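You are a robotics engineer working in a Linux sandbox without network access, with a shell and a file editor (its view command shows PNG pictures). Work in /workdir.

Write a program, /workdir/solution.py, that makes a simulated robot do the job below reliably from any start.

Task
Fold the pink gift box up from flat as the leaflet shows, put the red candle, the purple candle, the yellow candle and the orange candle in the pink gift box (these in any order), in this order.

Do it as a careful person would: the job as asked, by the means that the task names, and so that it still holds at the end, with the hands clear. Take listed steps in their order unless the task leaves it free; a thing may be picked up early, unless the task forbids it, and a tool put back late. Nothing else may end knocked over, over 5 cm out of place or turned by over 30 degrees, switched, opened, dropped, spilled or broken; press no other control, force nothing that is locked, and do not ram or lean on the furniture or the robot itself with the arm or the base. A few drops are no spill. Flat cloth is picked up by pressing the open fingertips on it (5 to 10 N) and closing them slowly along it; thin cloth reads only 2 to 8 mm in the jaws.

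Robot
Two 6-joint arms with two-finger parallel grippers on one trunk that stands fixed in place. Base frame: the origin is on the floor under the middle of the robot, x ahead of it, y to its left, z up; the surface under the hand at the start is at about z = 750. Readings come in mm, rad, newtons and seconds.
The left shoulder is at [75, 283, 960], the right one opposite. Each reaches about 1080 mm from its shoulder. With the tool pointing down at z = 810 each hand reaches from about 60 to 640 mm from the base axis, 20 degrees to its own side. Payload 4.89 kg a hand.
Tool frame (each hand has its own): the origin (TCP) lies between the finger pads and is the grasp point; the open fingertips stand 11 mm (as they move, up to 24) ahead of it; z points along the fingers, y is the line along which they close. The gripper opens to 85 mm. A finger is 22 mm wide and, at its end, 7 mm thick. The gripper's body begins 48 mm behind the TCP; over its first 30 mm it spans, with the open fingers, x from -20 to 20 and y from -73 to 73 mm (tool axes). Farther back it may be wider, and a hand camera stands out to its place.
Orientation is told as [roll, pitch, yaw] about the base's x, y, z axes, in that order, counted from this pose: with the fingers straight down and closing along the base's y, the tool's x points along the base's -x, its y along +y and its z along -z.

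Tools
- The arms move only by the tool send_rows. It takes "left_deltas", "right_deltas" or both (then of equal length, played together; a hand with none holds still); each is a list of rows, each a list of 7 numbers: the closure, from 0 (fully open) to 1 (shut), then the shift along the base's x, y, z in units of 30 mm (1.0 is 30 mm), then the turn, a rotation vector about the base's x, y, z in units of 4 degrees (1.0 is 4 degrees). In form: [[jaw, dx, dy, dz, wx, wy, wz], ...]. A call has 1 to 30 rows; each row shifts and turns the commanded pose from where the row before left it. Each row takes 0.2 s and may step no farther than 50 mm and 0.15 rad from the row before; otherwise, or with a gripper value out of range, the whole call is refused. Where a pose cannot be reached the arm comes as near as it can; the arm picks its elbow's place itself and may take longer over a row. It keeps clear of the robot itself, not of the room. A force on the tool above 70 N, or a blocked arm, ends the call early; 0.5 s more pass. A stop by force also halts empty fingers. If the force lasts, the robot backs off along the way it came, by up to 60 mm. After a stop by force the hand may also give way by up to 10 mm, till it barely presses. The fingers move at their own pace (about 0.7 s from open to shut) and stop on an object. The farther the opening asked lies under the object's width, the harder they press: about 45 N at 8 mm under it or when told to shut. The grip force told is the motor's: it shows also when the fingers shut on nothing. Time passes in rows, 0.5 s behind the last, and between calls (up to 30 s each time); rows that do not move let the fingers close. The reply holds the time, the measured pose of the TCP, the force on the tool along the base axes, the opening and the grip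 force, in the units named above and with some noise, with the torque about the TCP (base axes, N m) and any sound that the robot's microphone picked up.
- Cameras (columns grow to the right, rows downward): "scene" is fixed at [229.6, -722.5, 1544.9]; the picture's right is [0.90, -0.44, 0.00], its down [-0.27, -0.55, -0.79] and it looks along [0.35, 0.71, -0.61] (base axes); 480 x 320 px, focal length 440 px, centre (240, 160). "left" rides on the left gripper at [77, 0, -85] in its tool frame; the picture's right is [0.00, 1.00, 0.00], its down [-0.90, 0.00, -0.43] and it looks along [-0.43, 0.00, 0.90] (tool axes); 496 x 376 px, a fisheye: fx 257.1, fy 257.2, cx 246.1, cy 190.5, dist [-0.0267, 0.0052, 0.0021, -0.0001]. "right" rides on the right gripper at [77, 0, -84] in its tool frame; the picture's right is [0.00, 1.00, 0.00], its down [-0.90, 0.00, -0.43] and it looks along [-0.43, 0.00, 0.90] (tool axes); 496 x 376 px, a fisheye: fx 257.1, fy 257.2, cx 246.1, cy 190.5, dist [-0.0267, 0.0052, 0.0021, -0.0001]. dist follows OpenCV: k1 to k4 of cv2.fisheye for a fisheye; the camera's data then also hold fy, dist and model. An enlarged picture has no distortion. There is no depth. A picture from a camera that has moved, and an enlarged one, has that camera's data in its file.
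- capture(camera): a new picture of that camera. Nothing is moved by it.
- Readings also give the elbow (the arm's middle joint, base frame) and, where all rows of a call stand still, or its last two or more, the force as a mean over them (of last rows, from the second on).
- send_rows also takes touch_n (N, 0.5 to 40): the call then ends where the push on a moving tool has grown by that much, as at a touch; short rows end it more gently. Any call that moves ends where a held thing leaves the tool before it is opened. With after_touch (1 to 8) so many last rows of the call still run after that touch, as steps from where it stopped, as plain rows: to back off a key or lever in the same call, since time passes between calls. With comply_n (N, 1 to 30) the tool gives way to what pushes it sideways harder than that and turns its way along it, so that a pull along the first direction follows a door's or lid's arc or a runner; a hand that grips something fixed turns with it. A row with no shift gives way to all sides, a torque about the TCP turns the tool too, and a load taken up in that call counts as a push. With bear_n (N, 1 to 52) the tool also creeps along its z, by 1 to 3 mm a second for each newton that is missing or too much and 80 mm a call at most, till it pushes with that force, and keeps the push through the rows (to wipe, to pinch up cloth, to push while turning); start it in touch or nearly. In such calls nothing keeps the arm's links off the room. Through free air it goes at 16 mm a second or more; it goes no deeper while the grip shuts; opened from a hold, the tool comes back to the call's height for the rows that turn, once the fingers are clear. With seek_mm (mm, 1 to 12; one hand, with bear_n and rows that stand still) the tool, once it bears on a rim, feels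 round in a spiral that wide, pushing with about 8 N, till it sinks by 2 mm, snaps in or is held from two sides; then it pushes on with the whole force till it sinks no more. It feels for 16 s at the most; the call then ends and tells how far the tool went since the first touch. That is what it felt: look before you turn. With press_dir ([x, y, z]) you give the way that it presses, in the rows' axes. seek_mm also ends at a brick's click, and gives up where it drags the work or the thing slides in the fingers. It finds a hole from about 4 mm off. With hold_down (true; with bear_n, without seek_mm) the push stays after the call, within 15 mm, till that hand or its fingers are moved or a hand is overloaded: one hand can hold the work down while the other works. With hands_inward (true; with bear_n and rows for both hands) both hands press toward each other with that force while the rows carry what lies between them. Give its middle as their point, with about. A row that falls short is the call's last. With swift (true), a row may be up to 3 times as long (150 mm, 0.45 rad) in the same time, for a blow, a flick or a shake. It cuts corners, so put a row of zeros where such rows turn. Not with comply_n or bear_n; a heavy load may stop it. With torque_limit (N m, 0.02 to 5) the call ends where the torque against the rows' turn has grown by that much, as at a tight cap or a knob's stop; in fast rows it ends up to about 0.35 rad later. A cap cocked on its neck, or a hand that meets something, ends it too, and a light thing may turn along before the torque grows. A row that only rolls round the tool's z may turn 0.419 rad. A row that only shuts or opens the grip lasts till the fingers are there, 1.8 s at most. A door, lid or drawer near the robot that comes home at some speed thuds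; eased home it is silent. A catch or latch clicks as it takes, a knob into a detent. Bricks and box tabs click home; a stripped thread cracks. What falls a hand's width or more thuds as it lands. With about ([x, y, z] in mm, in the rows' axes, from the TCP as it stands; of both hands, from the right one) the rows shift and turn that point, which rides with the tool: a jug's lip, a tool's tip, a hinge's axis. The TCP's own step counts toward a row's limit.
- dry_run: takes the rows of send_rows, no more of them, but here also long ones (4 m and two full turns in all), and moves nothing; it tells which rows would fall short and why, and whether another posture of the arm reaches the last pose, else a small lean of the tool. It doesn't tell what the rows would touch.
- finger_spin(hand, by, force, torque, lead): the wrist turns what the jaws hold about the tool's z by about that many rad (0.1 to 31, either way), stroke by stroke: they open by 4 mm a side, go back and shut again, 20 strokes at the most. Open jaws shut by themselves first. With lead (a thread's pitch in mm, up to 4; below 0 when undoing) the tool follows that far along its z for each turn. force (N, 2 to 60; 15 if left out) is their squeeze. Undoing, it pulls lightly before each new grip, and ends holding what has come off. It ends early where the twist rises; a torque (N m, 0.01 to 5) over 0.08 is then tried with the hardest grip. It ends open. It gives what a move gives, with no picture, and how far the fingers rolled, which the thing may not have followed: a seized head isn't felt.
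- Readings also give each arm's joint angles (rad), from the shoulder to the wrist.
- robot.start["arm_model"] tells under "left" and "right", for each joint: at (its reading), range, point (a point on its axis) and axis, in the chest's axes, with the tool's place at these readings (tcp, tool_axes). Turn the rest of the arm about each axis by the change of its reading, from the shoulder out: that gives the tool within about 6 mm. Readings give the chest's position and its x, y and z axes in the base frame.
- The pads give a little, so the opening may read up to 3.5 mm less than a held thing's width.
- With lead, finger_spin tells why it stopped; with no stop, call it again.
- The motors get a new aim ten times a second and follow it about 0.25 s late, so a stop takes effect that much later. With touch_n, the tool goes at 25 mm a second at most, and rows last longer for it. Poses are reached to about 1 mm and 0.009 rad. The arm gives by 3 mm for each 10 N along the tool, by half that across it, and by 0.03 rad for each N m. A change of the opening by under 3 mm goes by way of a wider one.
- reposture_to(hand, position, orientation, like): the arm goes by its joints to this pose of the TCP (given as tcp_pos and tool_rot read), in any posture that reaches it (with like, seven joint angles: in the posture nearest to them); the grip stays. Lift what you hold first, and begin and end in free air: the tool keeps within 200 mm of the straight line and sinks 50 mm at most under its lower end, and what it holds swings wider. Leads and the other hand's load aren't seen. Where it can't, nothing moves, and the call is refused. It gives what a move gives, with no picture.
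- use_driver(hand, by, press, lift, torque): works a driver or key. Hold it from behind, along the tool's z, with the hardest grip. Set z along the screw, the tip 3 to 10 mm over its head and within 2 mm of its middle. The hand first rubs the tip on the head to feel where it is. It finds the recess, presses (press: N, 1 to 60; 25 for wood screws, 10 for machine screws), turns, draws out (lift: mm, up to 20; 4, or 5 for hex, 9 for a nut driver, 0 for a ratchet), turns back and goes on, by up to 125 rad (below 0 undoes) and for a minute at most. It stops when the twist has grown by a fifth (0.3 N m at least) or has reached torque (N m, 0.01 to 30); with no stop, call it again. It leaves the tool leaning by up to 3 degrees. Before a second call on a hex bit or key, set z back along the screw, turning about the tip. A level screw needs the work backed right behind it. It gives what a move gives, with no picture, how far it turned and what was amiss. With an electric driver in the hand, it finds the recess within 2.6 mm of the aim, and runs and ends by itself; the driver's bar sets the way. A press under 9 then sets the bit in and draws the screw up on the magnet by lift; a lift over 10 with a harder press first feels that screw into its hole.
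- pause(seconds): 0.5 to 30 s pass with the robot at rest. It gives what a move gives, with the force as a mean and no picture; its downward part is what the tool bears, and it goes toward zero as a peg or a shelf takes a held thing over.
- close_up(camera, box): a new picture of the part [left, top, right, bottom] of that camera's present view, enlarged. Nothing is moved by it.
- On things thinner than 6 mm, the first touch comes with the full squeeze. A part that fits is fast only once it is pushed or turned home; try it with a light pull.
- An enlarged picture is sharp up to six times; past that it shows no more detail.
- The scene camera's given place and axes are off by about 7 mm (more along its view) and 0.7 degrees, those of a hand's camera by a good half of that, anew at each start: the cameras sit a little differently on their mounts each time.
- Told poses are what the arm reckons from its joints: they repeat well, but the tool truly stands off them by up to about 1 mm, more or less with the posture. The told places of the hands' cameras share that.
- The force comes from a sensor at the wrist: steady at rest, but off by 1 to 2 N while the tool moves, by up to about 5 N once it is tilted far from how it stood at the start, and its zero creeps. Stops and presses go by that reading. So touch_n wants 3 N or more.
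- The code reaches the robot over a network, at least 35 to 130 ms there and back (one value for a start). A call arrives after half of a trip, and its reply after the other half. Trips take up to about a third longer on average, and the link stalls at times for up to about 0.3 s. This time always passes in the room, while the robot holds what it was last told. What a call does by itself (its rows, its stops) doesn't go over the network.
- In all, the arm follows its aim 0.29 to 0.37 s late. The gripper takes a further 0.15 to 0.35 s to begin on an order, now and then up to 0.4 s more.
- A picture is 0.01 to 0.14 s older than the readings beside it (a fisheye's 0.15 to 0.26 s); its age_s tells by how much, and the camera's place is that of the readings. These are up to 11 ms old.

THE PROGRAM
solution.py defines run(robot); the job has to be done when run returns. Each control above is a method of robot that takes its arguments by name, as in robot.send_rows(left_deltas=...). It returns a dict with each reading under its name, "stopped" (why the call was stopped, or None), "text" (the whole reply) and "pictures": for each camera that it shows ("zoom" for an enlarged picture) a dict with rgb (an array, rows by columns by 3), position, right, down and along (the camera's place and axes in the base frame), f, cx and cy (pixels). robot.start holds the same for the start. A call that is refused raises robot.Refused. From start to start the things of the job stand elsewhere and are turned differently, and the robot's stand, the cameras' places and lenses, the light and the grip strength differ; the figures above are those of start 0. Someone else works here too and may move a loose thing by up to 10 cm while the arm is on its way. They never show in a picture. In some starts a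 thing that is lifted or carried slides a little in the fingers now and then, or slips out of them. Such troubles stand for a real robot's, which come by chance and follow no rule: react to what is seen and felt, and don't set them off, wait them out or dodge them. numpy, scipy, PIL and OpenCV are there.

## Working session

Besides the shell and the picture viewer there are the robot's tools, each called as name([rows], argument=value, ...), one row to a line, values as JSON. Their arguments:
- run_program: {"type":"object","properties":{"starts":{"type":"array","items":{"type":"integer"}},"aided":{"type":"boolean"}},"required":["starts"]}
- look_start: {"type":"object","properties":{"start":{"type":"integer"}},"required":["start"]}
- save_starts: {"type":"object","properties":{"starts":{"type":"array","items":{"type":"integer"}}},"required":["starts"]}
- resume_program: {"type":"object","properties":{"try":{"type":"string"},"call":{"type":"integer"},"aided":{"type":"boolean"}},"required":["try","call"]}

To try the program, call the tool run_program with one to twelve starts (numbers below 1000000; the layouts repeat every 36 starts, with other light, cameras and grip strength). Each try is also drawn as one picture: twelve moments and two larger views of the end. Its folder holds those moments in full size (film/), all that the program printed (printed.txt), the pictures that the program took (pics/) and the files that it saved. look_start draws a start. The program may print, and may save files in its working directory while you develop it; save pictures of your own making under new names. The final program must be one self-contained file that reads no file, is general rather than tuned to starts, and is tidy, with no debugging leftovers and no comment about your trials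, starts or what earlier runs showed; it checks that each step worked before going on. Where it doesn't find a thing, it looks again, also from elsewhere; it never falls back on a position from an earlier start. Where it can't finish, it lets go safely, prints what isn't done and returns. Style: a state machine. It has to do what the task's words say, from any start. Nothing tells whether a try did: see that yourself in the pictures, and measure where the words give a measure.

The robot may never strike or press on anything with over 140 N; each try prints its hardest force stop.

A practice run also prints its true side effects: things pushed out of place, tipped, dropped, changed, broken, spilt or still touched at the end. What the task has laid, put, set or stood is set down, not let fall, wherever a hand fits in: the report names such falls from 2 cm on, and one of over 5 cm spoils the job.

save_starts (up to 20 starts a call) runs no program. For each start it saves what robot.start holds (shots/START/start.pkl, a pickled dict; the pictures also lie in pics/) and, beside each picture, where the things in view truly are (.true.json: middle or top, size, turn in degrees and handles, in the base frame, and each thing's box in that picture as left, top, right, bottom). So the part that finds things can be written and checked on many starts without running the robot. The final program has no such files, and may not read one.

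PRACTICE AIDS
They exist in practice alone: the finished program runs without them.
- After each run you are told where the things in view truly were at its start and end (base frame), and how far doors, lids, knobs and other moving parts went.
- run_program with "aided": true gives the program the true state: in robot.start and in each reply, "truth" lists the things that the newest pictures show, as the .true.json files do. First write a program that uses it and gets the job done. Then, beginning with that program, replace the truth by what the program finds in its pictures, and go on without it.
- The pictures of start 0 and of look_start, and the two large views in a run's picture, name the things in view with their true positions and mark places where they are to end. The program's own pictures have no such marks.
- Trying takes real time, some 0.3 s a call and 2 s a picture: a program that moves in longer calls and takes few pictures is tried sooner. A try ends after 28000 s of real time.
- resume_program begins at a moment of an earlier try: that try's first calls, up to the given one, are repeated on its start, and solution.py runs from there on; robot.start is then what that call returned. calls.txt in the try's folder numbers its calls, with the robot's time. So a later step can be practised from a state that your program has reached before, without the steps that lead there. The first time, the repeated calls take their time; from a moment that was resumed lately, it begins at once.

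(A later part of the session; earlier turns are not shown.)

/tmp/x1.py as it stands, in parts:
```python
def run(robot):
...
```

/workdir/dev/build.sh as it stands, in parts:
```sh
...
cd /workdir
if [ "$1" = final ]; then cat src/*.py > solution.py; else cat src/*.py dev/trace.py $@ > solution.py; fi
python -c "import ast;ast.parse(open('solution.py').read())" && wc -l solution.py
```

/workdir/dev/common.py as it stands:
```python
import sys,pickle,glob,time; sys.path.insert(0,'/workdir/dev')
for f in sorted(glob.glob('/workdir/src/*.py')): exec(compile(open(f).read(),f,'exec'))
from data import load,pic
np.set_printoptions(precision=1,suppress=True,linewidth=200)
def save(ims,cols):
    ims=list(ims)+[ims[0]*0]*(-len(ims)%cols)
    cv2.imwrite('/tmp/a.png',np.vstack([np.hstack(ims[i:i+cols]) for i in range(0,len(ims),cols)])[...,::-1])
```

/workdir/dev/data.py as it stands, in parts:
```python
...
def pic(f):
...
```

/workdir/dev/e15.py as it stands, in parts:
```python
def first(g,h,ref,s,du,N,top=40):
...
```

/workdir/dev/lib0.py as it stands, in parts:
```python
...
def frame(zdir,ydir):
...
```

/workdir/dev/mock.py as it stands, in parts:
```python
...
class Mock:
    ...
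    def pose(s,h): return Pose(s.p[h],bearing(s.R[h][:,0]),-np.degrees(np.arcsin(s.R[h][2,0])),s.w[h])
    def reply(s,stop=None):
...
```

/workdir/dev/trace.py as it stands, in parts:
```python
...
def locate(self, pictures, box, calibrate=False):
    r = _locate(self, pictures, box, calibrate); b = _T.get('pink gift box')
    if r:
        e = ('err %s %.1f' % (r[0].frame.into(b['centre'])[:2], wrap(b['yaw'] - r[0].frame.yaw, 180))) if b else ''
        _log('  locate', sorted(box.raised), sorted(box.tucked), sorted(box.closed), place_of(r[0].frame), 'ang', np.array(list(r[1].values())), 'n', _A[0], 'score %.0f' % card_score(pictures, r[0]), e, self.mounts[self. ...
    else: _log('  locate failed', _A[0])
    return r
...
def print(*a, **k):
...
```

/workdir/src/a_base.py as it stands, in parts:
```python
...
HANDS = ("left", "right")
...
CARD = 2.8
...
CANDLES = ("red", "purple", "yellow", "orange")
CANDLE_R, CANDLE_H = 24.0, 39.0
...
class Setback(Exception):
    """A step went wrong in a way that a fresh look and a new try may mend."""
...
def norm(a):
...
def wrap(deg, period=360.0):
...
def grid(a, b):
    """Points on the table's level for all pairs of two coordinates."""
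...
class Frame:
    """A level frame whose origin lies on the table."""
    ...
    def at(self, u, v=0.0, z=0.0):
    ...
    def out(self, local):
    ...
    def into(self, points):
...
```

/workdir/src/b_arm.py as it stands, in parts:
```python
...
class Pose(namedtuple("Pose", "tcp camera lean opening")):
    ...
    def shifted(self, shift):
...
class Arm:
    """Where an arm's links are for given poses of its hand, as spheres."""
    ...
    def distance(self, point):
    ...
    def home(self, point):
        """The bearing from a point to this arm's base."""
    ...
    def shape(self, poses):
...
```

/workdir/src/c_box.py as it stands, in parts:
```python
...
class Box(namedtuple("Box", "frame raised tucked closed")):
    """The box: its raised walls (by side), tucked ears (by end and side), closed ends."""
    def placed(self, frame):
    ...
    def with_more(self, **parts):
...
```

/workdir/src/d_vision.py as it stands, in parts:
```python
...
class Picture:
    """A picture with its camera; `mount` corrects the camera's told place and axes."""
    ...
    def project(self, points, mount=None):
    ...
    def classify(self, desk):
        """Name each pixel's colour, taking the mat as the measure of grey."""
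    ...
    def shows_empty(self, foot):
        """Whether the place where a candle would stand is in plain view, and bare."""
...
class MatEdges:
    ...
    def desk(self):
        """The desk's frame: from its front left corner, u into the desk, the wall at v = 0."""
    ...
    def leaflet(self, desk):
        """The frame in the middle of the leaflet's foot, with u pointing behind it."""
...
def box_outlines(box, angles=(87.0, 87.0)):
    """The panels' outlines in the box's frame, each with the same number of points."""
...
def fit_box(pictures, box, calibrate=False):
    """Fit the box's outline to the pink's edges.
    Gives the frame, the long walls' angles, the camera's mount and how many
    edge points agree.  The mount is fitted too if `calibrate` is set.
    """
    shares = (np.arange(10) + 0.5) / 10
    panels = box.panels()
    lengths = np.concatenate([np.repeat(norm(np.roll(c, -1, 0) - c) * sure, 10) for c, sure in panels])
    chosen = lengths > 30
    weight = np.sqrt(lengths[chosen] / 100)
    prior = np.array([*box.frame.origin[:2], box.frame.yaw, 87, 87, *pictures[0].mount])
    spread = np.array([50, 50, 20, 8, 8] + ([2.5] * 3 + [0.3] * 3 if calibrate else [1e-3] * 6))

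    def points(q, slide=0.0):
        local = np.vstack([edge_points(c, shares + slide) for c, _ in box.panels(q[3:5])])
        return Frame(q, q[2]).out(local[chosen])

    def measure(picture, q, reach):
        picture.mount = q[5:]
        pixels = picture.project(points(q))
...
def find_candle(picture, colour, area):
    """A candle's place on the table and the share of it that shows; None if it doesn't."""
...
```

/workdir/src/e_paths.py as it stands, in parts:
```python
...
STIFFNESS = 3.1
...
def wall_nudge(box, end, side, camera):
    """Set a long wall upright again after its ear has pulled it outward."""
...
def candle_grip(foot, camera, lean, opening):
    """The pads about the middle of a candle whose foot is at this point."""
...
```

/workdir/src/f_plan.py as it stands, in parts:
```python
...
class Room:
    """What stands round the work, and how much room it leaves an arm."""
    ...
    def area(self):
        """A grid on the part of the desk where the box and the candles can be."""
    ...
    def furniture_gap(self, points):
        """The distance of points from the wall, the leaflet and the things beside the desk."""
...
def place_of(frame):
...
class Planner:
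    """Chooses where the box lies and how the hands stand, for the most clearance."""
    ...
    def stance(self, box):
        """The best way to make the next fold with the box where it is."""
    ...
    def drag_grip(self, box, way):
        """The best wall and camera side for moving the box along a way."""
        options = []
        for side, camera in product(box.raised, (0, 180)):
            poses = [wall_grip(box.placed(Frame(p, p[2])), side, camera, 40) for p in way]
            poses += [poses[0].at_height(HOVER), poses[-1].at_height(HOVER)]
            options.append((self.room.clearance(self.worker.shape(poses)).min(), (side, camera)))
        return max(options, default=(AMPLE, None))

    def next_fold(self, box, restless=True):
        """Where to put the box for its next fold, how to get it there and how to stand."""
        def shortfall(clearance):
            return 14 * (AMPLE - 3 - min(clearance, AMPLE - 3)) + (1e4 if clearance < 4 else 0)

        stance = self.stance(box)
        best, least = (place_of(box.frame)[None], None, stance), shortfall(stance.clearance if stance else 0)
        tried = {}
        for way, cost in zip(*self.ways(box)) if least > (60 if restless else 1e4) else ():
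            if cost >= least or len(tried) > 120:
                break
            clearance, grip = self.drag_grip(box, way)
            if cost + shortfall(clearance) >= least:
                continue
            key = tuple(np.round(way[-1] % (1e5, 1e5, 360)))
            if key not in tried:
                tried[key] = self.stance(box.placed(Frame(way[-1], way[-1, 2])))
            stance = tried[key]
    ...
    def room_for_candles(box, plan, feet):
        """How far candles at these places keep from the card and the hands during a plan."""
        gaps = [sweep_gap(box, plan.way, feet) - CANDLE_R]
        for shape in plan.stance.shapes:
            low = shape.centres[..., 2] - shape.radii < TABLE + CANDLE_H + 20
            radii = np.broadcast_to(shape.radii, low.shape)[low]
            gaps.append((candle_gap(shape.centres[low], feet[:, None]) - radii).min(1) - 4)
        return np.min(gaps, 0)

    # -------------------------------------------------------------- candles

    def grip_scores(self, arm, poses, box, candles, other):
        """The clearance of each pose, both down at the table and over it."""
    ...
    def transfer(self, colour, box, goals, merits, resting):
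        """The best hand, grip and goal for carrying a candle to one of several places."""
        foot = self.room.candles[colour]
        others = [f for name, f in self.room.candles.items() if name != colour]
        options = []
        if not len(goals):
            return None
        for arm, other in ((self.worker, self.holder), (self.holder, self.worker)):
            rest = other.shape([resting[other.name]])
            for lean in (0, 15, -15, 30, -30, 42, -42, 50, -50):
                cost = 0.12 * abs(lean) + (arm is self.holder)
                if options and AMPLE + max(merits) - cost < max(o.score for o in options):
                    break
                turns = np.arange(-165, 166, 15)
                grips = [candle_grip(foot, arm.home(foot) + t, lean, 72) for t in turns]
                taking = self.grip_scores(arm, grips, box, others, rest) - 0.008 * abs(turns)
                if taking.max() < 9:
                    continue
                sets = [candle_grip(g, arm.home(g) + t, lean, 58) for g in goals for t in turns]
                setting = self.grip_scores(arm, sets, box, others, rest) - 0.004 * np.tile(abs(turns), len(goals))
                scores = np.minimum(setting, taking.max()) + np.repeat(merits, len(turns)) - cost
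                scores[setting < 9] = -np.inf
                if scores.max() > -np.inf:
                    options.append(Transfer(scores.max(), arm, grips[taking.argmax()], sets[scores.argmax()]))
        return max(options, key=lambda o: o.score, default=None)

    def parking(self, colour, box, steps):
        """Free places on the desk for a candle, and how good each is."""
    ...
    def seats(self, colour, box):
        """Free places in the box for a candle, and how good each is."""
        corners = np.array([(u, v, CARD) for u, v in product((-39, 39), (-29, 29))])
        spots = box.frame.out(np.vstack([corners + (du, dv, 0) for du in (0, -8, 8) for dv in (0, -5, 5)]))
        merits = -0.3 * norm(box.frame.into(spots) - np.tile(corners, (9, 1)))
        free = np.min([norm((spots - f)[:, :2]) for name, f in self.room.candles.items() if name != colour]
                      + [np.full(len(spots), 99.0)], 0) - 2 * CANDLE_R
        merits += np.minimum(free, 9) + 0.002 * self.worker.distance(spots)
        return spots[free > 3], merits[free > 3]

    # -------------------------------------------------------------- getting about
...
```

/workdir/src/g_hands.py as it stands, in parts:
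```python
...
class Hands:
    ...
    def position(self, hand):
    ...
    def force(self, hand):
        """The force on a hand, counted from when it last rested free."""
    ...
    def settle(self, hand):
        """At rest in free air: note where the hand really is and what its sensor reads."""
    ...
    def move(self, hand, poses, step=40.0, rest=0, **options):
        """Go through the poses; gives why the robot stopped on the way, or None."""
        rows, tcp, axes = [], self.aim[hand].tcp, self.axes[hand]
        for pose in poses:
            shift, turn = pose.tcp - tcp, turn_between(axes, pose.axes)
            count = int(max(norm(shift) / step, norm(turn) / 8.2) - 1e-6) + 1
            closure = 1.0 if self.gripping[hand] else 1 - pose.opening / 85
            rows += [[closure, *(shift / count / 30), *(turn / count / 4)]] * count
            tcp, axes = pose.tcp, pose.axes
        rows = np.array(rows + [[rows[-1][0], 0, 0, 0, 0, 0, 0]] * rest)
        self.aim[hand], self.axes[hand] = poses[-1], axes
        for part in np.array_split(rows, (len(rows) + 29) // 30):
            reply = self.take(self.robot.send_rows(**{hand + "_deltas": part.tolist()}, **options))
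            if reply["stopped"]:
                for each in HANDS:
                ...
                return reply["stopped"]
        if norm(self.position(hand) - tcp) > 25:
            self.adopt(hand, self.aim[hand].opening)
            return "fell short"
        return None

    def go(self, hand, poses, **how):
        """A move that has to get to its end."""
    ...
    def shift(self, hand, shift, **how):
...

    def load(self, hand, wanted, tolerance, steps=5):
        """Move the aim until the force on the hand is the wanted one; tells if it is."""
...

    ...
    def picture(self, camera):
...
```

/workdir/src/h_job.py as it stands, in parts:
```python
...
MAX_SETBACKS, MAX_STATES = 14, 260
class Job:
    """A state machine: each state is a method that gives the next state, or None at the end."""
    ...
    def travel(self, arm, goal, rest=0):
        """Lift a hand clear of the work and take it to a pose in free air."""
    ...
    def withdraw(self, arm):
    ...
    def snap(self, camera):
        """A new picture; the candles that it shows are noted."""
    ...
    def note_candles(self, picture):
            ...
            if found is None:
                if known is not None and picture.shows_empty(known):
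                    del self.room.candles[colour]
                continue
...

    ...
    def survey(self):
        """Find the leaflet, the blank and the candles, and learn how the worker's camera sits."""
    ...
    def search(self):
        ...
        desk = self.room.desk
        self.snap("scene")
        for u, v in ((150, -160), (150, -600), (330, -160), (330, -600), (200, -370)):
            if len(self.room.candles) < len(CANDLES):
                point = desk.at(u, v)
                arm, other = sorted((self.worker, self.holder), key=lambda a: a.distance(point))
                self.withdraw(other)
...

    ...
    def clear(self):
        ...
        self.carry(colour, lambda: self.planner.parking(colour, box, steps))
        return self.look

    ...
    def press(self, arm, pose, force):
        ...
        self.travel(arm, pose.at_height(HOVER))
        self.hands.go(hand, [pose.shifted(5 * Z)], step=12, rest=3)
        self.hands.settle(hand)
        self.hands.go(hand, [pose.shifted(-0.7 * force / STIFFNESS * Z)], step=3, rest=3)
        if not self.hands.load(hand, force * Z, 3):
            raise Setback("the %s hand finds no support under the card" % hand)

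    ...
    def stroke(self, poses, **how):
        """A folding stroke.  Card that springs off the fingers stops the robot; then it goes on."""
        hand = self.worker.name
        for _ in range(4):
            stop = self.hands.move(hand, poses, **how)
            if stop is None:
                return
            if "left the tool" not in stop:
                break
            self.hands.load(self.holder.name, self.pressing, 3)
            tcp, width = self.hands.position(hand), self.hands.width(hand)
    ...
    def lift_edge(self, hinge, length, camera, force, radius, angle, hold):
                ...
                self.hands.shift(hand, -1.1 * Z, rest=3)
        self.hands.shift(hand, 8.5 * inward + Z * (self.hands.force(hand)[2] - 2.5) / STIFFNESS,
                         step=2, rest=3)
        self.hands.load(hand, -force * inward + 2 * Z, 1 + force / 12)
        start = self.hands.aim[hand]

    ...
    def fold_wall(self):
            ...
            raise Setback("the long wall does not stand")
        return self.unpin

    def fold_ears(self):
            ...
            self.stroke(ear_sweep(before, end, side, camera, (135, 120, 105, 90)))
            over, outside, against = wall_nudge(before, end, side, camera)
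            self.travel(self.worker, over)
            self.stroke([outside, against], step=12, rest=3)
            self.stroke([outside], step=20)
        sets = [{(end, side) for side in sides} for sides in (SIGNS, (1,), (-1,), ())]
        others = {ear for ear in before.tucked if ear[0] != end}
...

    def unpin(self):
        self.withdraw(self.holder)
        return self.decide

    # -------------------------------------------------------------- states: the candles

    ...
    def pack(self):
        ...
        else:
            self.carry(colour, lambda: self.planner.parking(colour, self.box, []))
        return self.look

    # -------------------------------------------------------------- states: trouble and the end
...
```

```bash
cd /workdir; ls runs/038_start3/pics/*left.png | xargs -n1 basename | tr '\n' ' '; cat dev/data.py; grep -n "capture" runs/038_start3/calls.txt | awk '{printf $1" "}'
```

```text
000_left.png 004_left.png 007_left.png 009_left.png 021_left.png 043_left.png 057_left.png 072_left.png 083_left.png 096_left.png 106_left.png 120_left.png 130_left.png 143_left.png 153_left.png 174_left.png 187_left.png 197_left.png 217_left.png 240_left.png 252_left.png 261_left.png 274_left.png 283_left.png 302_left.png 325_left.png 328_left.png 331_left.png 341_left.png 344_left.png 347_left.png 357_left.png 359_left.png 362_left.png 373_left.png 375_left.png 378_left.png 389_left.png import pickle,json,glob,numpy as np
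def load(s):
    st=pickle.load(open(f'/workdir/shots/{s}/start.pkl','rb')); T={}
    for f in glob.glob(f'/workdir/shots/{s}/pics/*.true.json'):
        for t in json.load(open(f))['things']: T[t['name'].replace('pink gift box ','')]=t
    return st,T
def pic(f):
    import cv2
    d=json.load(open(f[:-4]+'.json')); d={k:(np.array(v) if isinstance(v,list) else v) for k,v in d.items()}; d['rgb']=cv2.imread(f)[...,::-1].copy(); return d
3:3 5:5 7:7 15:15 31:31 41:41 52:52 61:61 72:72 80:80 92:92 100:100 111:111 120:120 139:139 141:141 150:150 159:159 177:177 198:198 209:209 217:217 229:229 237:237 255:255 276:276 279:279 282:282 292:292 294:294 297:297 307:307 309:309 312:312 322:322 324:324 327:327 337:337 
```

```bash
cd /workdir; cat > /tmp/v1.py <<'EOF'
exec(open('/workdir/dev/common.py').read())
R='/workdir/runs/038_start3/'
ims=[]
for f,c in (('174',150),('187',159),('217',177),('252',209)):
    st=pickle.load(open(R+'state_%d.pkl'%(c if f!='174' else 150),'rb')); F=lambda p:Frame(p,p[2])
    b=st['box']; box=Box(F(b[0]),*b[1:])
    if f=='217': box=box.with_more(closed=1)
    P=Picture(pic(R+'pics/%s_left.png'%f),st['mounts']['left']).classify(F(st['desk']))
    fr,ang,m,n=fit_box([P],box)
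    print(f,place_of(box.frame),place_of(fr),ang,n, box.frame.into(P.position))
    im=cv2.resize(P.data['rgb'],None,fx=2,fy=2,interpolation=cv2.INTER_CUBIC)
    for o in P.project(fr.out(box_outlines(box,list(ang.values())))): cv2.polylines(im,[np.round((o+.5)*2*8).astype(np.int32)],True,(0,255,0),1,shift=3)
    ims.append(im[60:660,100:900])
save(ims,2)
EOF
python /tmp/v1.py
```

```text
174 [484.9 199.5  41. ] [476.6 204.5  42.2] {1: np.float64(99.94569810832392), -1: np.float64(85.09509947608349)} 5 [ -4.4  11.8 337.8]
187 [482.4 202.8  40.1] [484.9 199.5  41. ] {1: np.float64(91.89351183182312), -1: np.float64(90.69167756286924)} 121 [  0.7  58.5 336.7]
217 [480.9 204.5  41.3] [481.8 195.3  42.3] {1: np.float64(88.35350577280337), -1: np.float64(94.613381341734)} 32 [ 39.7  26.3 337.4]
252 [485.  200.4 181.5] [485.  200.4 181.5] {1: np.float64(91.41186526883126), -1: np.float64(90.82982315290019)} 110 [  0.5 -61.4 338.3]
```

View /tmp/a.png

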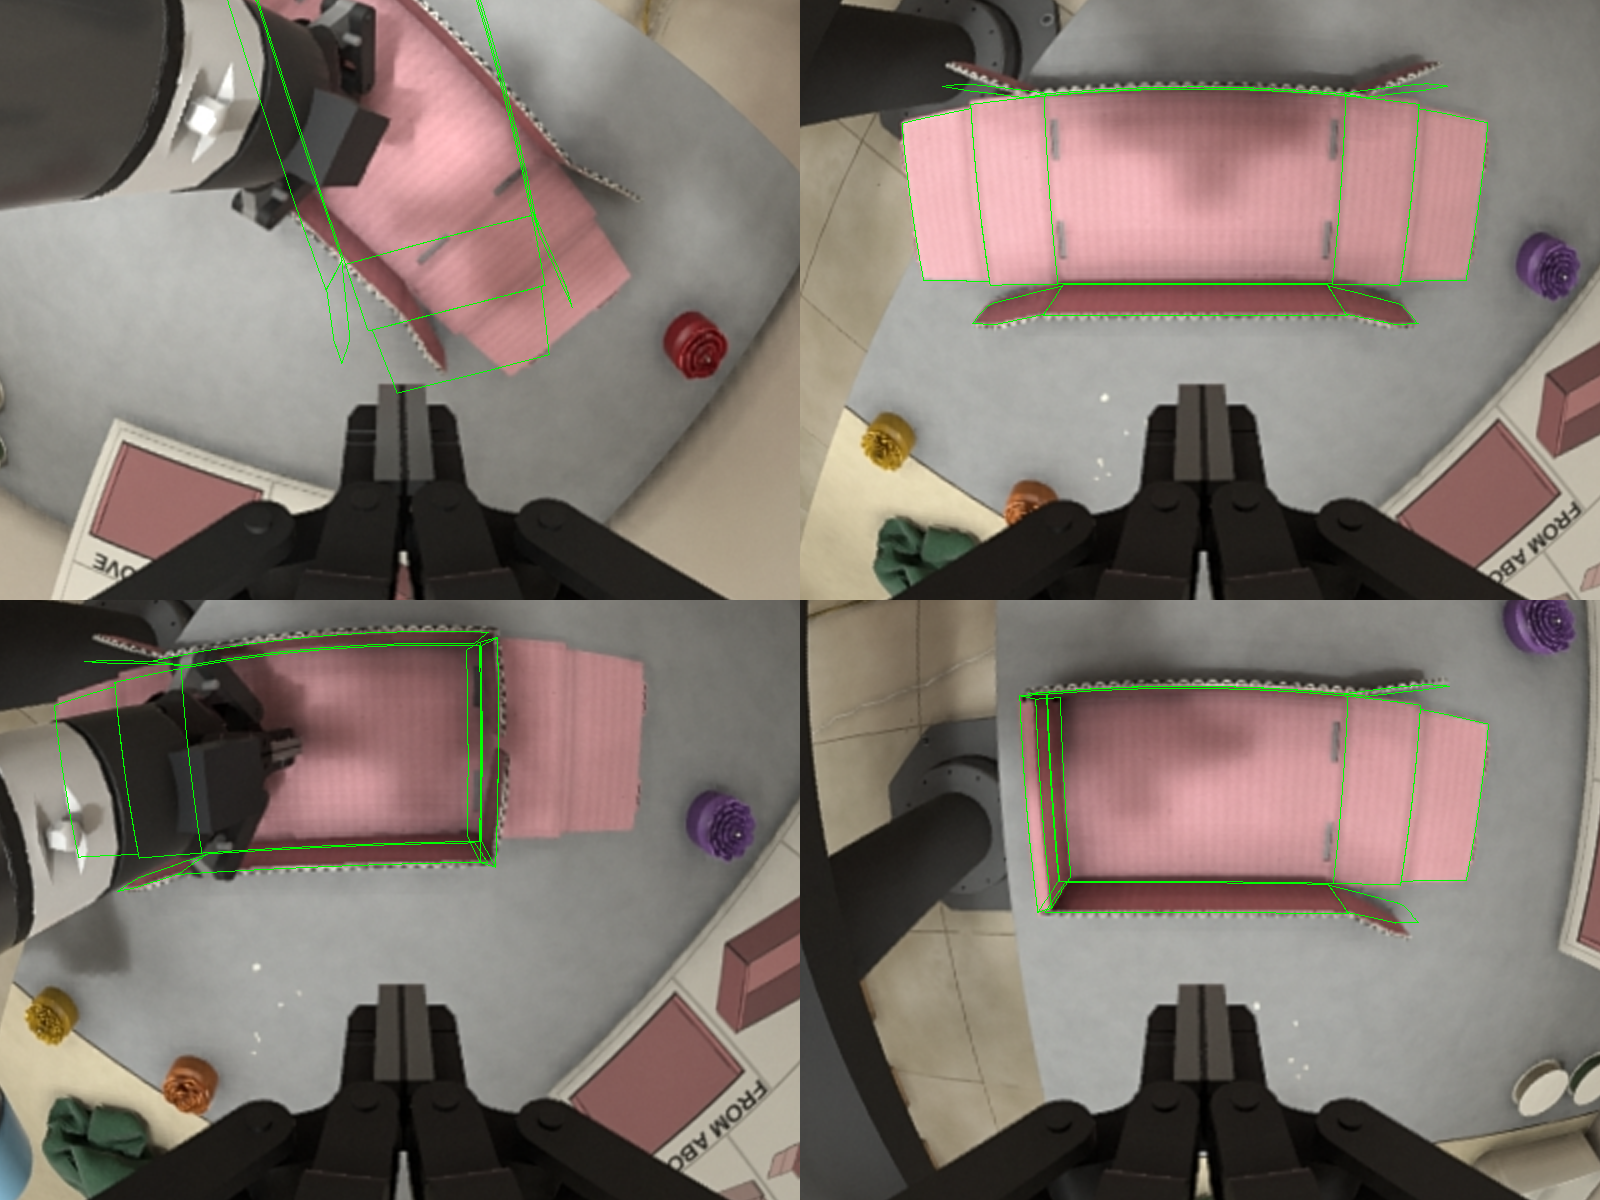

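```bash
cd /workdir; cat > /tmp/v1.py <<'EOF'
exec(open('/workdir/dev/common.py').read())
R='/workdir/runs/038_start3/'
ims=[]
for f,c in (('197',159),('217',177),('240',198),('261',217)):
    st=pickle.load(open(R+'state_%d.pkl'%c,'rb')); F=lambda p:Frame(p,p[2])
    b=st['box']; box=Box(F(b[0]),*b[1:])
    P=Picture(pic(R+'pics/%s_left.png'%f),st['mounts']['left']).classify(F(st['desk']))
    fr,ang,m,n=fit_box([P],box)
    print(f,place_of(box.frame),place_of(fr),ang,n, box.frame.into(P.position))
    k=3
    im=cv2.resize(P.data['rgb'],None,fx=k,fy=k,interpolation=cv2.INTER_CUBIC)
    for o in P.project(fr.out(box_outlines(box,list(ang.values())))): cv2.polylines(im,[np.round((o+.5)*k*8).astype(np.int32)],True,(0,255,0),1,shift=3)
    ims.append(im[90:640,400:1200])
save(ims,2)
EOF
python /tmp/v1.py
```

```text
197 [482.4 202.8  40.1] [482.3 202.7  40.1] {1: np.float64(95.57571003793774), -1: np.float64(86.52973901529587)} 56 [ 37.5  25.6 337.7]
217 [480.9 204.5  41.3] [480.8 204.6  41.2] {1: np.float64(96.10102475565984), -1: np.float64(87.02035771775591)} 63 [ 39.7  26.3 337.4]
240 [478.2 206.2  41.9] [478.1 206.4  41.9] {1: np.float64(97.01580023335887), -1: np.float64(81.72487269057176)} 67 [ 38.8  25.8 338. ]
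261 [485.  202.9 181.1] [484.9 203.3 181. ] {1: np.float64(89.51784636345344), -1: np.float64(91.88580836151048)} 48 [ 45.1 -41.1 338.8]
```

View /tmp/a.png

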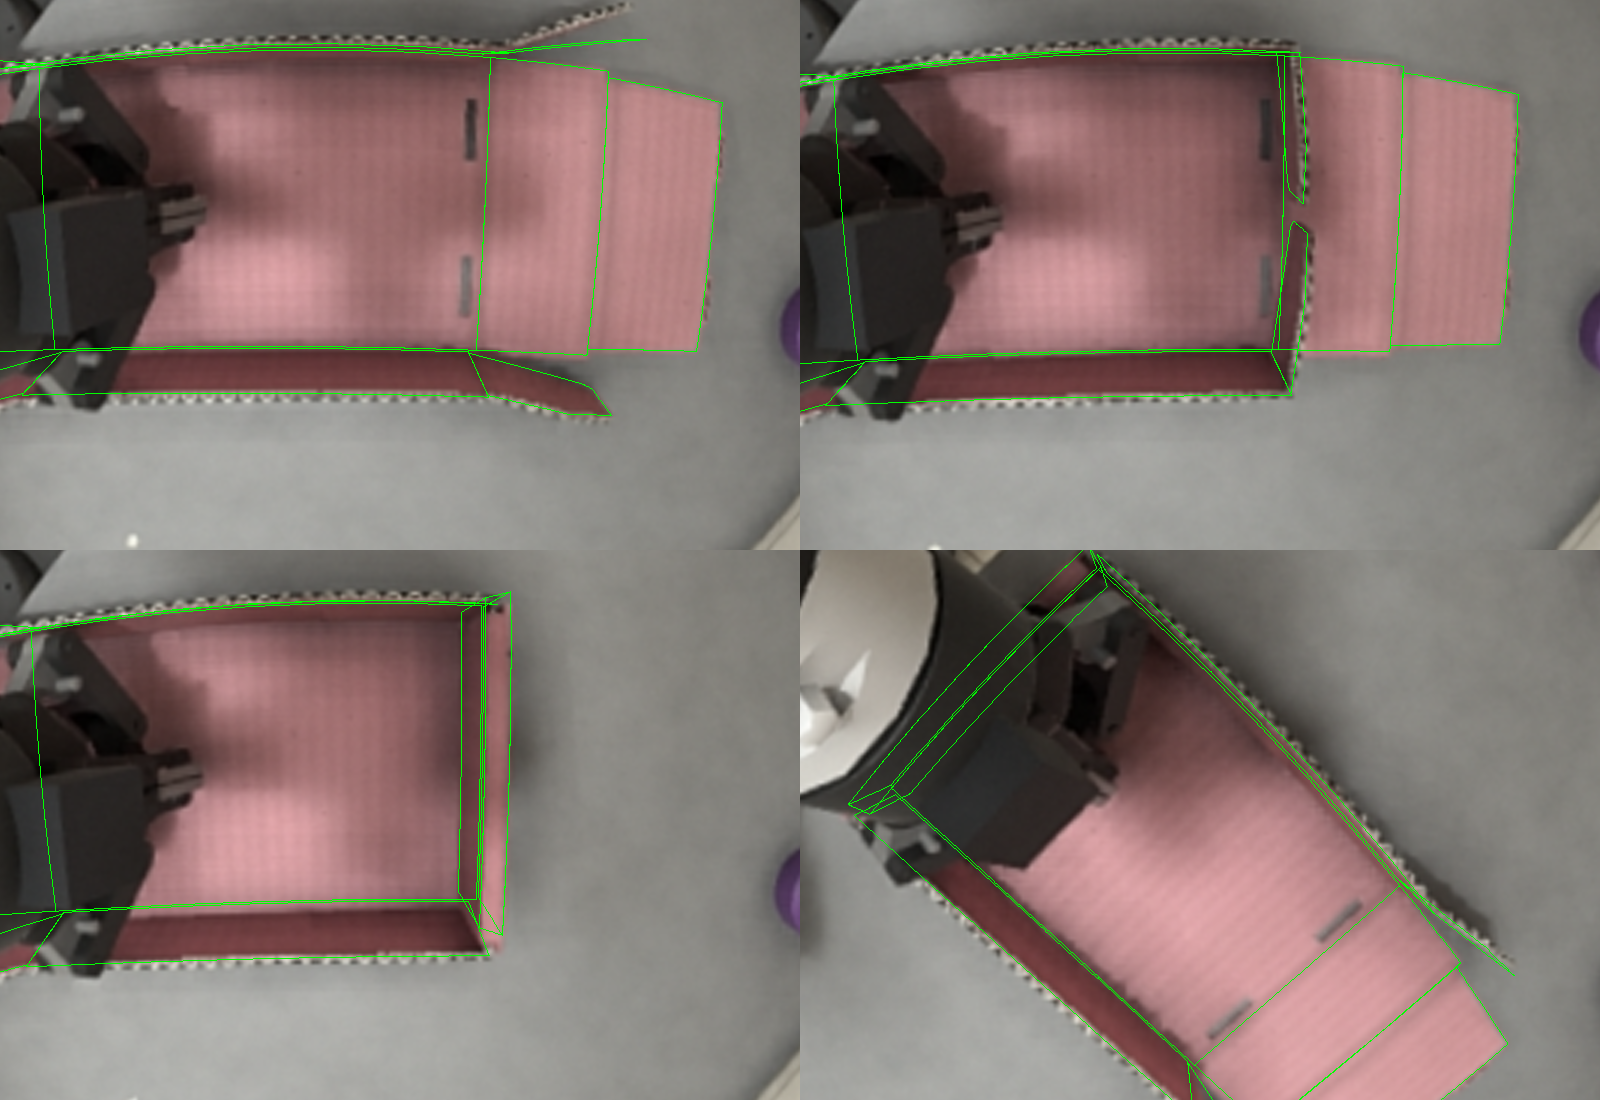

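```bash
cd /workdir; python - <<'EOF'
import re
def sub(f, a, b, n=1):
    s=open(f).read(); assert s.count(a)>=1, (f,a); 
    if n: assert s.count(a)==n, (f,a,s.count(a))
    open(f,'w').write(s.replace(a,b))
sub('src/g_hands.py','''        if norm(self.position(hand) - tcp) > 25:
''','''        if norm(self.position(hand) - tcp) > 15 + norm(self.force(hand)):
''')
sub('src/g_hands.py','steps=5):','steps=7):')
J='src/h_job.py'
sub(J,'''        self.hands.go(hand, [pose.shifted(5 * Z)], step=12, rest=3)
        self.hands.settle(hand)
        self.hands.go(hand, [pose.shifted(-0.7 * force / STIFFNESS * Z)], step=3, rest=3)
''','''        self.hands.go(hand, [pose.shifted(5 * Z)], step=5, rest=3, touch_n=10)
        self.hands.settle(hand)
        self.hands.go(hand, [pose.shifted(-force / STIFFNESS * Z)], step=3, rest=3)
''')
sub(J,'''        """A folding stroke.  Card that springs off the fingers stops the robot; then it goes on."""
        hand = self.worker.name
        for _ in range(4):
            stop = self.hands.move(hand, poses, **how)
            if stop is None:
                return
            if "left the tool" not in stop:
                break
''','''        """A folding stroke.  Card that springs off the fingers stops the robot; then it goes on."""
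        hand = self.worker.name
        for attempt in range(4):
            stop = self.hands.move(hand, poses, **how)
            if stop is None:
                return
            if attempt and "left the tool" not in stop:
                break
''')
sub(J,'''        self.hands.shift(hand, 8.5 * inward + Z * (self.hands.force(hand)[2] - 2.5) / STIFFNESS,
                         step=2, rest=3)
        self.hands.load(hand, -force * inward + 2 * Z, 1 + force / 12)
''','''        # The fingertips pass just over the table, since they catch if they rub on it.
        self.hands.shift(hand, Z * (0.3 + self.hands.force(hand)[2] / STIFFNESS), rest=1)
        self.hands.shift(hand, 8.5 * inward, step=2, rest=3)
        self.hands.load(hand, -force * inward, 1 + force / 12)
''')
sub(J,'''            over, outside, against = wall_nudge(before, end, side, camera)
            self.travel(self.worker, over)
            self.stroke([outside, against], step=12, rest=3)
            self.stroke([outside], step=20)
''','''            if not before.closed:
                over, outside, against = wall_nudge(before, end, side, camera)
                self.travel(self.worker, over)
                self.stroke([outside, against], step=12, rest=3)
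                self.stroke([outside], step=20)
''')
sub(J,'return self.unpin','return self.look',2)
sub(J,'''    def unpin(self):
        self.withdraw(self.holder)
        return self.decide

''','')
sub(J,'''                if known is not None and picture.shows_empty(known):
''','''                if known is not None and not self.pinning and picture.shows_empty(known):
''')
sub(J,'''        self.snap("scene")
        for u, v in ((150, -160), (150, -600), (330, -160), (330, -600), (200, -370)):
            if len(self.room.candles) < len(CANDLES):
                point = desk.at(u, v)
''','''        scene = Picture(self.hands.picture("scene")).classify(desk)
        hints = [find_candle(scene, c, self.room.area()) for c in CANDLES if c not in self.room.candles]
        spots = ((150, -160), (150, -600), (330, -160), (330, -600), (200, -370))
        for point in [hint[0] for hint in hints if hint] + [desk.at(*spot) for spot in spots]:
            if len(self.room.candles) < len(CANDLES):
''')
V='src/d_vision.py'
sub(V,'''box.frame.yaw, 87, 87, *pictures[0].mount])
    spread = np.array([50, 50, 20, 8, 8] + (''','''box.frame.yaw, 90, 90, *pictures[0].mount])
    spread = np.array([50, 50, 20] + [1 if box.closed else 5] * 2
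                      + (''')
sub('dev/trace.py',' unpin','')
sub('dev/trace.py',"wrap(b['yaw'] - r[0].frame.yaw, 180))) if b else ''","wrap(b['yaw'] - r[0].frame.yaw, 180)) + ' age %.0f' % (self.hands.reply['clock'] - b['clock'])) if b else ''")
EOF
cat dev/mock.py; tail -8 /tmp/o1 | cut -c1-200
```

```text
"""Kinematic stand-in for the robot: shakes out logic and planning errors on all layouts."""
exec(open('/workdir/dev/common.py').read())
import traceback
D=pickle.load(open('/workdir/dev/rooms.pkl','rb'))
class Mock:
    class Refused(Exception): pass
    def __init__(s,n):
        s.start,T=load(n); s.desk=Frame(*D[n][:2]); s.leaf=Frame(*D[n][2:]); bt=T['pink gift box']
        s.box=Box(Frame(bt['centre'],bt['yaw']),frozenset(),frozenset(),frozenset())
        s.candles={c:np.array([*T[c+' candle']['centre'][:2],TABLE]) for c in CANDLES}
        s.p={h:np.array(s.start[h+'_tcp_pos'],float) for h in HANDS}; s.R={h:Rotation.from_euler('xyz',s.start[h+'_tool_rot']).as_matrix()@np.diag([-1,1,-1.]) for h in HANDS}
        s.w=dict.fromkeys(HANDS,85.); s.held={}; s.t=0; s.calls=0; s.pics=0; s.arms={h:Arm(h,s.start) for h in HANDS}; s.room=Room(s.desk,s.leaf); s.worst={}; s.states=[]
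    def pose(s,h): return Pose(s.p[h],bearing(s.R[h][:,0]),-np.degrees(np.arcsin(s.R[h][2,0])),s.w[h])
    def reply(s,stop=None):
        r=dict(clock=s.t,stopped=stop,text='',heard='click',pictures={})
        for h in HANDS: r.update({h+'_tcp_pos':s.p[h].copy(),h+'_tool_rot':Rotation.from_matrix(s.R[h]@np.diag([-1,1,-1.])).as_euler('xyz'),h+'_gripper_width':s.w[h],h+'_ft_force':[0,0,0]})
        return r
    def note(s,k,v):
        if v<s.worst.get(k,(1e9,))[0]: s.worst[k]=(round(float(v)),s.states[-1])
    def send_rows(s,touch_n=None,**k):
        (key,rows),=k.items(); h=key.split('_')[0]; assert 1<=len(rows)<=30; s.calls+=1; s.t+=.65; poses=[]; stop=None
        for r in rows:
            r=np.array(r); assert 0<=r[0]<=1 and norm(r[1:4])*30<=50 and norm(r[4:])*4<=8.59,r
            s.p[h]=s.p[h]+r[1:4]*30; s.R[h]=rotation(r[4:]*4)@s.R[h]; w=85*(1-r[0]); s.t+=max(.2,norm(r[1:4])*30/25 if touch_n else 0)
            g=s.p[h]+9.5*s.R[h][:,2]-24*Z
            if w<40 and h not in s.held and s.w[h]>50:
                for c,f in s.candles.items():
                    if norm(g-f)<12: s.held[h]=(c,f-g)
            if h in s.held:
                if w>50: del s.held[h]
                else: w=47.5; s.candles[s.held[h][0]]=g+s.held[h][1]
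            s.w[h]=max(w,2.); poses.append(s.pose(h))
            if touch_n and h in s.held and s.candles[s.held[h][0]][2]<TABLE: stop='touch'; break
        o='left' if h=='right' else 'right'; sh=s.arms[h].shape(poses)
        s.note('arms',shape_gap(sh,s.arms[o].shape([s.pose(o)])).min()); s.note('room',(s.room.furniture_gap(sh.centres)-sh.radii).min()); s.note('reach',sh.reachable.min())
        for c,f in s.candles.items():
            if c!=s.held.get(h,[0])[0] and s.w[h]<45: s.note('candle',(candle_gap(sh.centres,f)-sh.radii).min())
        return s.reply(stop)
    def pause(s,seconds): s.t+=seconds; return s.reply()
    def capture(s,camera):
        s.pics+=1; d=dict(s.start['pictures'][camera])
        if camera!='scene':
            R=s.R[camera]; d.update(position=s.p[camera]+R@[77,0,-85],right=R[:,1],down=R@[-cos(25.5),0,-sin(25.5)],along=R@[-sin(25.5),0,cos(25.5)])
        P=Picture(d); im=np.zeros_like(d['rgb']); im[:]=(175,160,140)
        def poly(c,col,n=30):
            q=P.project(edge_points(np.array(c,float),np.arange(n)/n)).clip(-3000,3000); cv2.fillPoly(im,[(q*8).astype('i4')],col,cv2.LINE_AA,3)
        F,L=s.desk,s.leaf; poly([F.at(0,0),F.at(700,0),F.at(700,-740),F.at(0,-740)],(140,140,143))
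        poly([L.at(0,210),L.at(148,210,257),L.at(148,-210,257),L.at(0,-210)],(215,200,180))
        for c,_ in s.box.panels(): poly(s.box.frame.out(c),(230,172,182),8)
        for c,col in zip(CANDLES,((150,45,50),(110,70,135),(180,135,38),(170,92,47))):
            q=P.project(np.array([s.candles[c]+24*heading(a)+z*Z for a in range(0,360,20) for z in (1,33)])); cv2.fillPoly(im,[cv2.convexHull((q*8).astype('i4'))],col,cv2.LINE_AA,3)
        if camera!='scene':
            for sg in (1,-1):
                w=s.w[camera]/2; z=finger_length(2*w); c=np.array([(11,sg*w,z),(11,sg*(w+13),z),(11,sg*(w+13),-14),(18,sg*65,-64),(20,sg*max(w-22,0),-50),(11,sg*w,-14)]); poly(s.p[camera]+c@s.R[camera].T,(20,20,20),5)
            im[345:]=20
        d['rgb']=im; s.last=im; r=s.reply(); r['pictures']={camera:d}; return r
Hands.load=lambda *a,**k:True
_lab=Job.look_at_box
def lab(self,*g,**k):
    m=self.robot; m.box=g[0].placed(g[0].frame.moved(*np.random.randn(3)*(2,2,1)) if m.states[-2] in('drag','slide') else m.box.frame if abs(wrap(m.box.frame.yaw-g[0].frame.yaw))<90 else m.box.frame.moved(dyaw=180)); return _lab(self,*g,**k)
Job.look_at_box=lab
def wr(name):
    fn=getattr(Job,name)
    def w(self): self.robot.states.append(name); return fn(self)
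    w.__name__=name; setattr(Job,name,w)
for n_ in 'survey look search decide clear slide drag pin fold_wall fold_ears fold_flap unpin pack recover finish'.split(): wr(n_)
if __name__=='__main__':
  for n in map(int,sys.argv[1:]):
    m=Mock(n); t=time.time(); np.random.seed(n)
    try: run(m)
    except Exception: traceback.print_exc()
    ab=dict(search='S',clear='C',slide='L',drag='D',pin='p',fold_wall='w',fold_ears='e',fold_flap='f',pack='k',recover='R')
    print(n,''.join(ab.get(x,'') for x in m.states),'t%.0f calls %d pics %d real %.0f'%(m.t,m.calls,m.pics,time.time()-t),' '.join('%s %d@%s'%(k,*v) for k,v in m.worst.items() if v[0]<(1 if k=='reach' else 15)),flush=True)
done
32 pwDpwpefDpefkkkkk t532 calls 194 pics 28 real 43 
done
33 CLpwDpwDpefDpefkkkkk t579 calls 217 pics 32 real 44 candle 13@fold_flap
done
34 CpwpwCDpefDpefkkkkk t561 calls 215 pics 33 real 59 room 10@fold_wall
done
35 pwpwpefDpefkkkkk t518 calls 185 pics 26 real 39 room 7@survey
```

```bash
cd /workdir; sed -i 's/ fold_flap unpin pack/ fold_flap pack/' dev/mock.py; cat > /tmp/m1.py <<'EOF'
import sys; sys.argv=sys.argv[:1]+sys.argv[1:]
src=open('/workdir/dev/mock.py').read().replace("if __name__=='__main__':","if 0:")
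exec(src)
n=int(sys.argv[1]); m=Mock(n); np.random.seed(n); j=Job(m)
MAX_SETBACKS=0; MAX_STATES=int(sys.argv[2])
_c=Job.carry
def carry(self,c,t):
    f=self.room.candles[c]; _c(self,c,t); g=self.room.candles[c]; print(' carry',c,self.room.desk.into(f)[:2],'->',self.room.desk.into(g)[:2],'dist W',self.worker.distance(f).round(),self.worker.distance(g).round(),'H',self.holder.distance(g).round(),'box',self.box.frame.into(g)[:2])
Job.carry=carry
j.run()
print(j.room.desk.into(j.box.frame.origin), j.box.frame.yaw-j.room.desk.yaw, j.worker.distance(j.box.frame.origin), j.holder.distance(j.box.frame.origin),'leaf',j.room.desk.into(j.room.leaflet.origin), j.room.leaflet.yaw-j.room.desk.yaw,'true',j.room.desk.into(m.leaf.origin), m.leaf.yaw-j.room.desk.yaw, place_of(j.room.desk),place_of(m.desk))
pickle.dump((place_of(j.box.frame),tuple(j.box[1:]),place_of(j.room.desk),place_of(j.room.leaflet),j.room.candles),open('/tmp/j%d.pkl'%n,'wb'))
EOF
export OMP_NUM_THREADS=1; (python /tmp/m1.py 6 60 > /tmp/o6 2>&1; python /tmp/m1.py 14 48 >/tmp/o14 2>&1) & python /tmp/m1.py 9 38; wait; cat /tmp/o6 /tmp/o14
```

```text
 carry purple [ 147.  -138.5] -> [ 139.9 -318.2] dist W 532.0 551.0 H 852.0 box [ 39. -24.]
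 carry red [ 271. -134.] -> [ 219.1 -322.5] dist W 656.0 628.0 H 900.0 box [-39. -24.]
 carry yellow [ 142. -676.] -> [ 200.3 -379.8] dist W 745.0 629.0 H 845.0 box [-31.  34.]
 carry orange [ 348.5 -668. ] -> [ 309. -651.] dist W 898.0 856.0 H 772.0 box [-186.5  281.5]
 carry orange [ 309. -651.] -> [ 309. -651.] dist W 856.0 856.0 H 772.0 box [-187.7  280.7]
not done: the orange candle is not in the box
[ 176.2 -340.5    0. ] 169.73523195141334 592.5348853481337 858.2221684266659 leaf [ 443.4 -350.1    0. ] 6.0 true [ 443.4 -350.1    0. ] 6.0 [445. 570.   0.] [445. 570.   0.]
 carry purple [ 397.  -142.5] -> [ 419. -101.] dist W 687.0 711.0 H 1137.0 box [ 212.2 -163.9]
 carry red [167. -84.] -> [111. -79.] dist W 462.0 407.0 H 995.0 box [223.  145.1]
setback in decide: no place from which to fold
not done: the box is not folded; the red candle is not in the box; the purple candle is not in the box; the yellow candle is not in the box; the orange candle is not in the box
[ 247.6 -306.7    0. ] 87.98968825066898 560.1017815758862 869.405634826641 leaf [ 486.  -395.3    0. ] 2.0 true [ 485.8 -390.3    0. ] 2.0 [350. 570.   0.] [350. 570.   0.]
 carry purple [ 321.8 -210.2] -> [  89. -145.] dist W 892.0 838.0 H 909.0 box [279.6 -58.6]
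 carry yellow [ 122.1 -648.5] -> [ 219.  -417.9] dist W 432.0 665.0 H 1022.0 box [ 31. -24.]
 carry purple [  91.3 -147.3] -> [ 181.6 -373.8] dist W 837.0 677.0 H 982.0 box [39. 24.]
 carry orange [ 116. -732.] -> [ 138.4 -440.4] dist W 377.0 598.0 H 944.0 box [-39.  24.]
 carry red [392.8 -77.8] -> [ 265. -211.] dist W 1041.0 859.0 H 1072.0 box [216.4  67.9]
 carry red [ 265.5 -213.1] -> [ 265. -211.] dist W 858.0 859.0 H 1072.0 box [216.5  70. ]
 carry red [ 264.8 -213.1] -> [ 182.6 -468.3] dist W 857.0 603.0 H 991.0 box [-31. -34.]
done
[ 181.4 -426.2    0. ] 48.732742634390505 634.9291781213213 985.1293575800149 leaf [ 431.  -352.8    0. ] -13.0 true [ 431.  -352.8    0. ] -13.0 [862.7  91.9 -45. ] [862.7  91.9 -45. ]
```

```bash
cd /workdir; python - <<'EOF'
def sub(f, a, b, n=1):
    s=open(f).read(); assert s.count(a)==n, (f,a,s.count(a))
    open(f,'w').write(s.replace(a,b))
P='src/f_plan.py'
sub(P,'''        corners = np.array([(u, v, CARD) for u, v in product((-39, 39), (-29, 29))])
        spots = box.frame.out(np.vstack([corners + (du, dv, 0) for du in (0, -8, 8) for dv in (0, -5, 5)]))
        merits = -0.3 * norm(box.frame.into(spots) - np.tile(corners, (9, 1)))
        free = np.min([norm((spots - f)[:, :2]) for name, f in self.room.candles.items() if name != colour]
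                      + [np.full(len(spots), 99.0)], 0) - 2 * CANDLE_R
        merits += np.minimum(free, 9) + 0.002 * self.worker.distance(spots)
        return spots[free > 3], merits[free > 3]
''','''        local = grid(np.linspace(-56, 56, 9), np.linspace(-31, 31, 5)).reshape(-1, 3) + CARD * Z
        spots = box.frame.out(local)
        # A diamond leaves the fingers most room, if its two middle places are filled first.
        merits = np.max([merit - 0.6 * norm(abs(local[:, :2]) - seat)
                         for merit, seat in ((9, (0, 31)), (0, (56, 0)))], 0)
        free = np.min([norm((spots - f)[:, :2]) for name, f in self.room.candles.items() if name != colour]
                      + [np.full(len(spots), 99.0)], 0) - 2 * CANDLE_R
        merits += np.minimum(free, 9)
        best = [i for i in np.argsort(-merits) if free[i] > 3][:20]
        return spots[best], merits[best]
''')
sub(P,'''                turns = np.arange(-165, 166, 15)
                grips = [candle_grip(foot, arm.home(foot) + t, lean, 72) for t in turns]
                taking = self.grip_scores(arm, grips, box, others, rest) - 0.008 * abs(turns)
                if taking.max() < 9:
                    continue
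                sets = [candle_grip(g, arm.home(g) + t, lean, 58) for g in goals for t in turns]
                setting = self.grip_scores(arm, sets, box, others, rest) - 0.004 * np.tile(abs(turns), len(goals))
                scores = np.minimum(setting, taking.max()) + np.repeat(merits, len(turns)) - cost
''','''                grips = [candle_grip(foot, camera, lean, 72) for camera in cameras]
                taking = self.grip_scores(arm, grips, box, others, rest)
                if taking.max() < 9:
                    continue
                sets = [candle_grip(goal, camera, lean, 58) for goal in goals for camera in cameras]
                setting = self.grip_scores(arm, sets, box, others, rest)
                scores = np.minimum(setting, taking.max()) + np.repeat(merits, len(cameras)) - cost
                scores += 0.05 * setting
''')
sub(P,'''        options = []
        if not len(goals):
''','''        cameras = box.frame.yaw + np.arange(0, 360, 15)
        options = []
        if not len(goals):
''')
sub(P,'''        return np.min(gaps, 0)

    def transfer(''','''        return np.min(gaps, 0) - [0.006 * abs(wrap(p.camera - arm.home(p.tcp))) for p in poses]

    def transfer(''')
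sub(P,'AMPLE + max(merits) - cost < max','AMPLE + max(merits) - cost < max')
sub('src/h_job.py','''        else:
            self.carry(colour, lambda: self.planner.parking(colour, self.box, []))
''','''        elif self.worker.distance(self.room.candles[colour]) > 880:
            self.carry(colour, lambda: self.planner.parking(colour, self.box, []))
        else:
            raise Setback("no room for the %s candle" % colour)
''')
EOF
cat > /tmp/m2.py <<'EOF'
exec(open('/workdir/dev/common.py').read())
n=6; p,parts,d,l,c=pickle.load(open('/tmp/j%d.pkl'%n,'rb')); F=lambda p:Frame(p,p[2])
st,T=load(n); room=Room(F(d),F(l)); room.candles=c; box=Box(F(p),*parts)
pl=Planner(room,Arm('left',st),Arm('right',st))
ways,cost=pl.ways(box); print(len(ways),cost[:5],cost[-1], {k:room.desk.into(v)[:2] for k,v in c.items()})
tried={}
for i,(w,cs) in enumerate(zip(ways,cost)):
    cl,g=pl.drag_grip(box,w); key=tuple(np.round(w[-1]%(1e5,1e5,360)))
    if cl<4 or key in tried: continue
    s=pl.stance(box.placed(F(w[-1]))); tried[key]=s
    if s and s.clearance>4 or len(tried)%20==0: print(i,len(tried),round(cs),room.desk.into(F(w[-1]).origin)[:2],round(w[-1,2]),round(cl),s and round(s.clearance))
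    if len(tried)>170: break
EOF
python /tmp/m2.py | head -50
```

```text
9423 [65.5 65.5 65.5 66.1 66.1] 497.90347009007814 {'purple': array([ 418. , -101.5]), 'red': array([111., -80.]), 'yellow': array([ 183. , -647.5]), 'orange': array([ 283., -674.])}
57 20 74 [ 215. -295.] 88 22 -59
115 40 78 [ 255. -320.] 48 22 -58
175 60 81 [ 275. -270.] 98 22 -59
233 80 84 [ 275. -270.] 108 22 -59
288 100 87 [ 295. -345.] 98 22 -57
342 120 89 [ 215. -345.] 58 22 -57
363 128 91 [ 235. -345.] 38 22 12
396 140 92 [ 215. -320.] 28 22 -29
448 160 95 [ 215. -320.] 18 22 6
450 161 95 [ 215. -345.] 38 22 13
463 167 96 [ 235. -345.] 28 22 16
```

```bash
cd /workdir; sed -i 's/if cost >= least or len(tried) > 120:/if cost >= least or len(tried) > (120 if least < 1e4 else 700):/' src/f_plan.py; cat > /tmp/m3.py <<'EOF'
src=open('/workdir/dev/mock.py').read().replace("if __name__=='__main__':","if 0:")
exec(src)
for n in (1,5,18,28,24,4,35):
    m=Mock(n); j=Job(m); m.states=['s']
    print(n,'leaf est',j.room.desk.into(j.room.leaflet.origin)[:2].round(), j.room.leaflet.yaw-j.room.desk.yaw,'true',j.room.desk.into(m.leaf.origin)[:2].round(), m.leaf.yaw-j.room.desk.yaw)
    for h in HANDS:
        sh=m.arms[h].shape([m.pose(h)]); g=m.room.furniture_gap(sh.centres)-sh.radii; i=g[0].argmin()
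        print('   start',h,g.min().round(),i,m.desk.into(sh.centres[0,i]).round(), end='')
    print()
    _s=m.send_rows
    def sr(**k):
        m.worst={}; r=_s(**k); print('   ',list(k),m.worst.get('room'),end=''); return r
    m.send_rows=sr
    j.survey(); print()
EOF
python /tmp/m3.py
```

```text
1 leaf est [ 470. -380.] -5.0 true [ 470. -380.] -5.0
   start left -12.0 25 [-224.  -34.  489.]   start right 155.0 0 [ 193. -867.  272.]
    ['left_deltas'] (-12, 'survey')    ['right_deltas'] (155, 'survey')    ['right_deltas'] (261, 'survey')    ['right_deltas'] (230, 'survey')
5 leaf est [ 414. -272.] 10.0 true [ 414. -272.] 10.0
   start left -3.0 25 [-77. -43. 490.]   start right 287.0 7 [ 111. -630.  306.]
    ['right_deltas'] (160, 'survey')    ['left_deltas'] (-3, 'survey')    ['left_deltas'] (104, 'survey')    ['left_deltas'] (118, 'survey')
18 leaf est [ 430. -312.] -5.0 true [ 430. -312.] -5.0
   start left -4.0 25 [-171.  -42.  478.]   start right 189.0 7 [ 107. -718.  255.]
    ['right_deltas'] (139, 'survey')    ['left_deltas'] (-4, 'survey')    ['left_deltas'] (142, 'survey')    ['left_deltas'] (171, 'survey')
28 leaf est [ 429. -388.] 9.0 true [ 429. -388.] 9.0
   start left -7.0 25 [-215.  -39.  562.]   start right 285.0 8 [  64. -654.  326.]
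    ['right_deltas'] (180, 'survey')    ['left_deltas'] (-7, 'survey')    ['left_deltas'] (134, 'survey')    ['left_deltas'] (156, 'survey')
24 leaf est [ 385. -325.] 7.0 true [ 385. -325.] 7.0
   start left 1.0 5 [-694.  -20.  403.]   start right 142.0 0 [ 150. -873.  259.]
    ['left_deltas'] (1, 'survey')    ['right_deltas'] (142, 'survey')    ['right_deltas'] (240, 'survey')    ['right_deltas'] (230, 'survey')
4 leaf est [ 488. -261.] -17.0 true [ 488. -261.] -17.0
   start left 7.0 25 [-330.  -53.  535.]   start right 208.0 7 [  61. -712.  274.]
    ['left_deltas'] (7, 'survey')    ['right_deltas'] (208, 'survey')    ['right_deltas'] (287, 'survey')    ['right_deltas'] (230, 'survey')
35 leaf est [ 433. -277.] -5.0 true [ 433. -277.] -5.0
   start left 7.0 25 [-192.  -53.  518.]   start right 240.0 7 [ 107. -672.  282.]
    ['right_deltas'] (152, 'survey')    ['left_deltas'] (7, 'survey')    ['left_deltas'] (134, 'survey')    ['left_deltas'] (154, 'survey')
```

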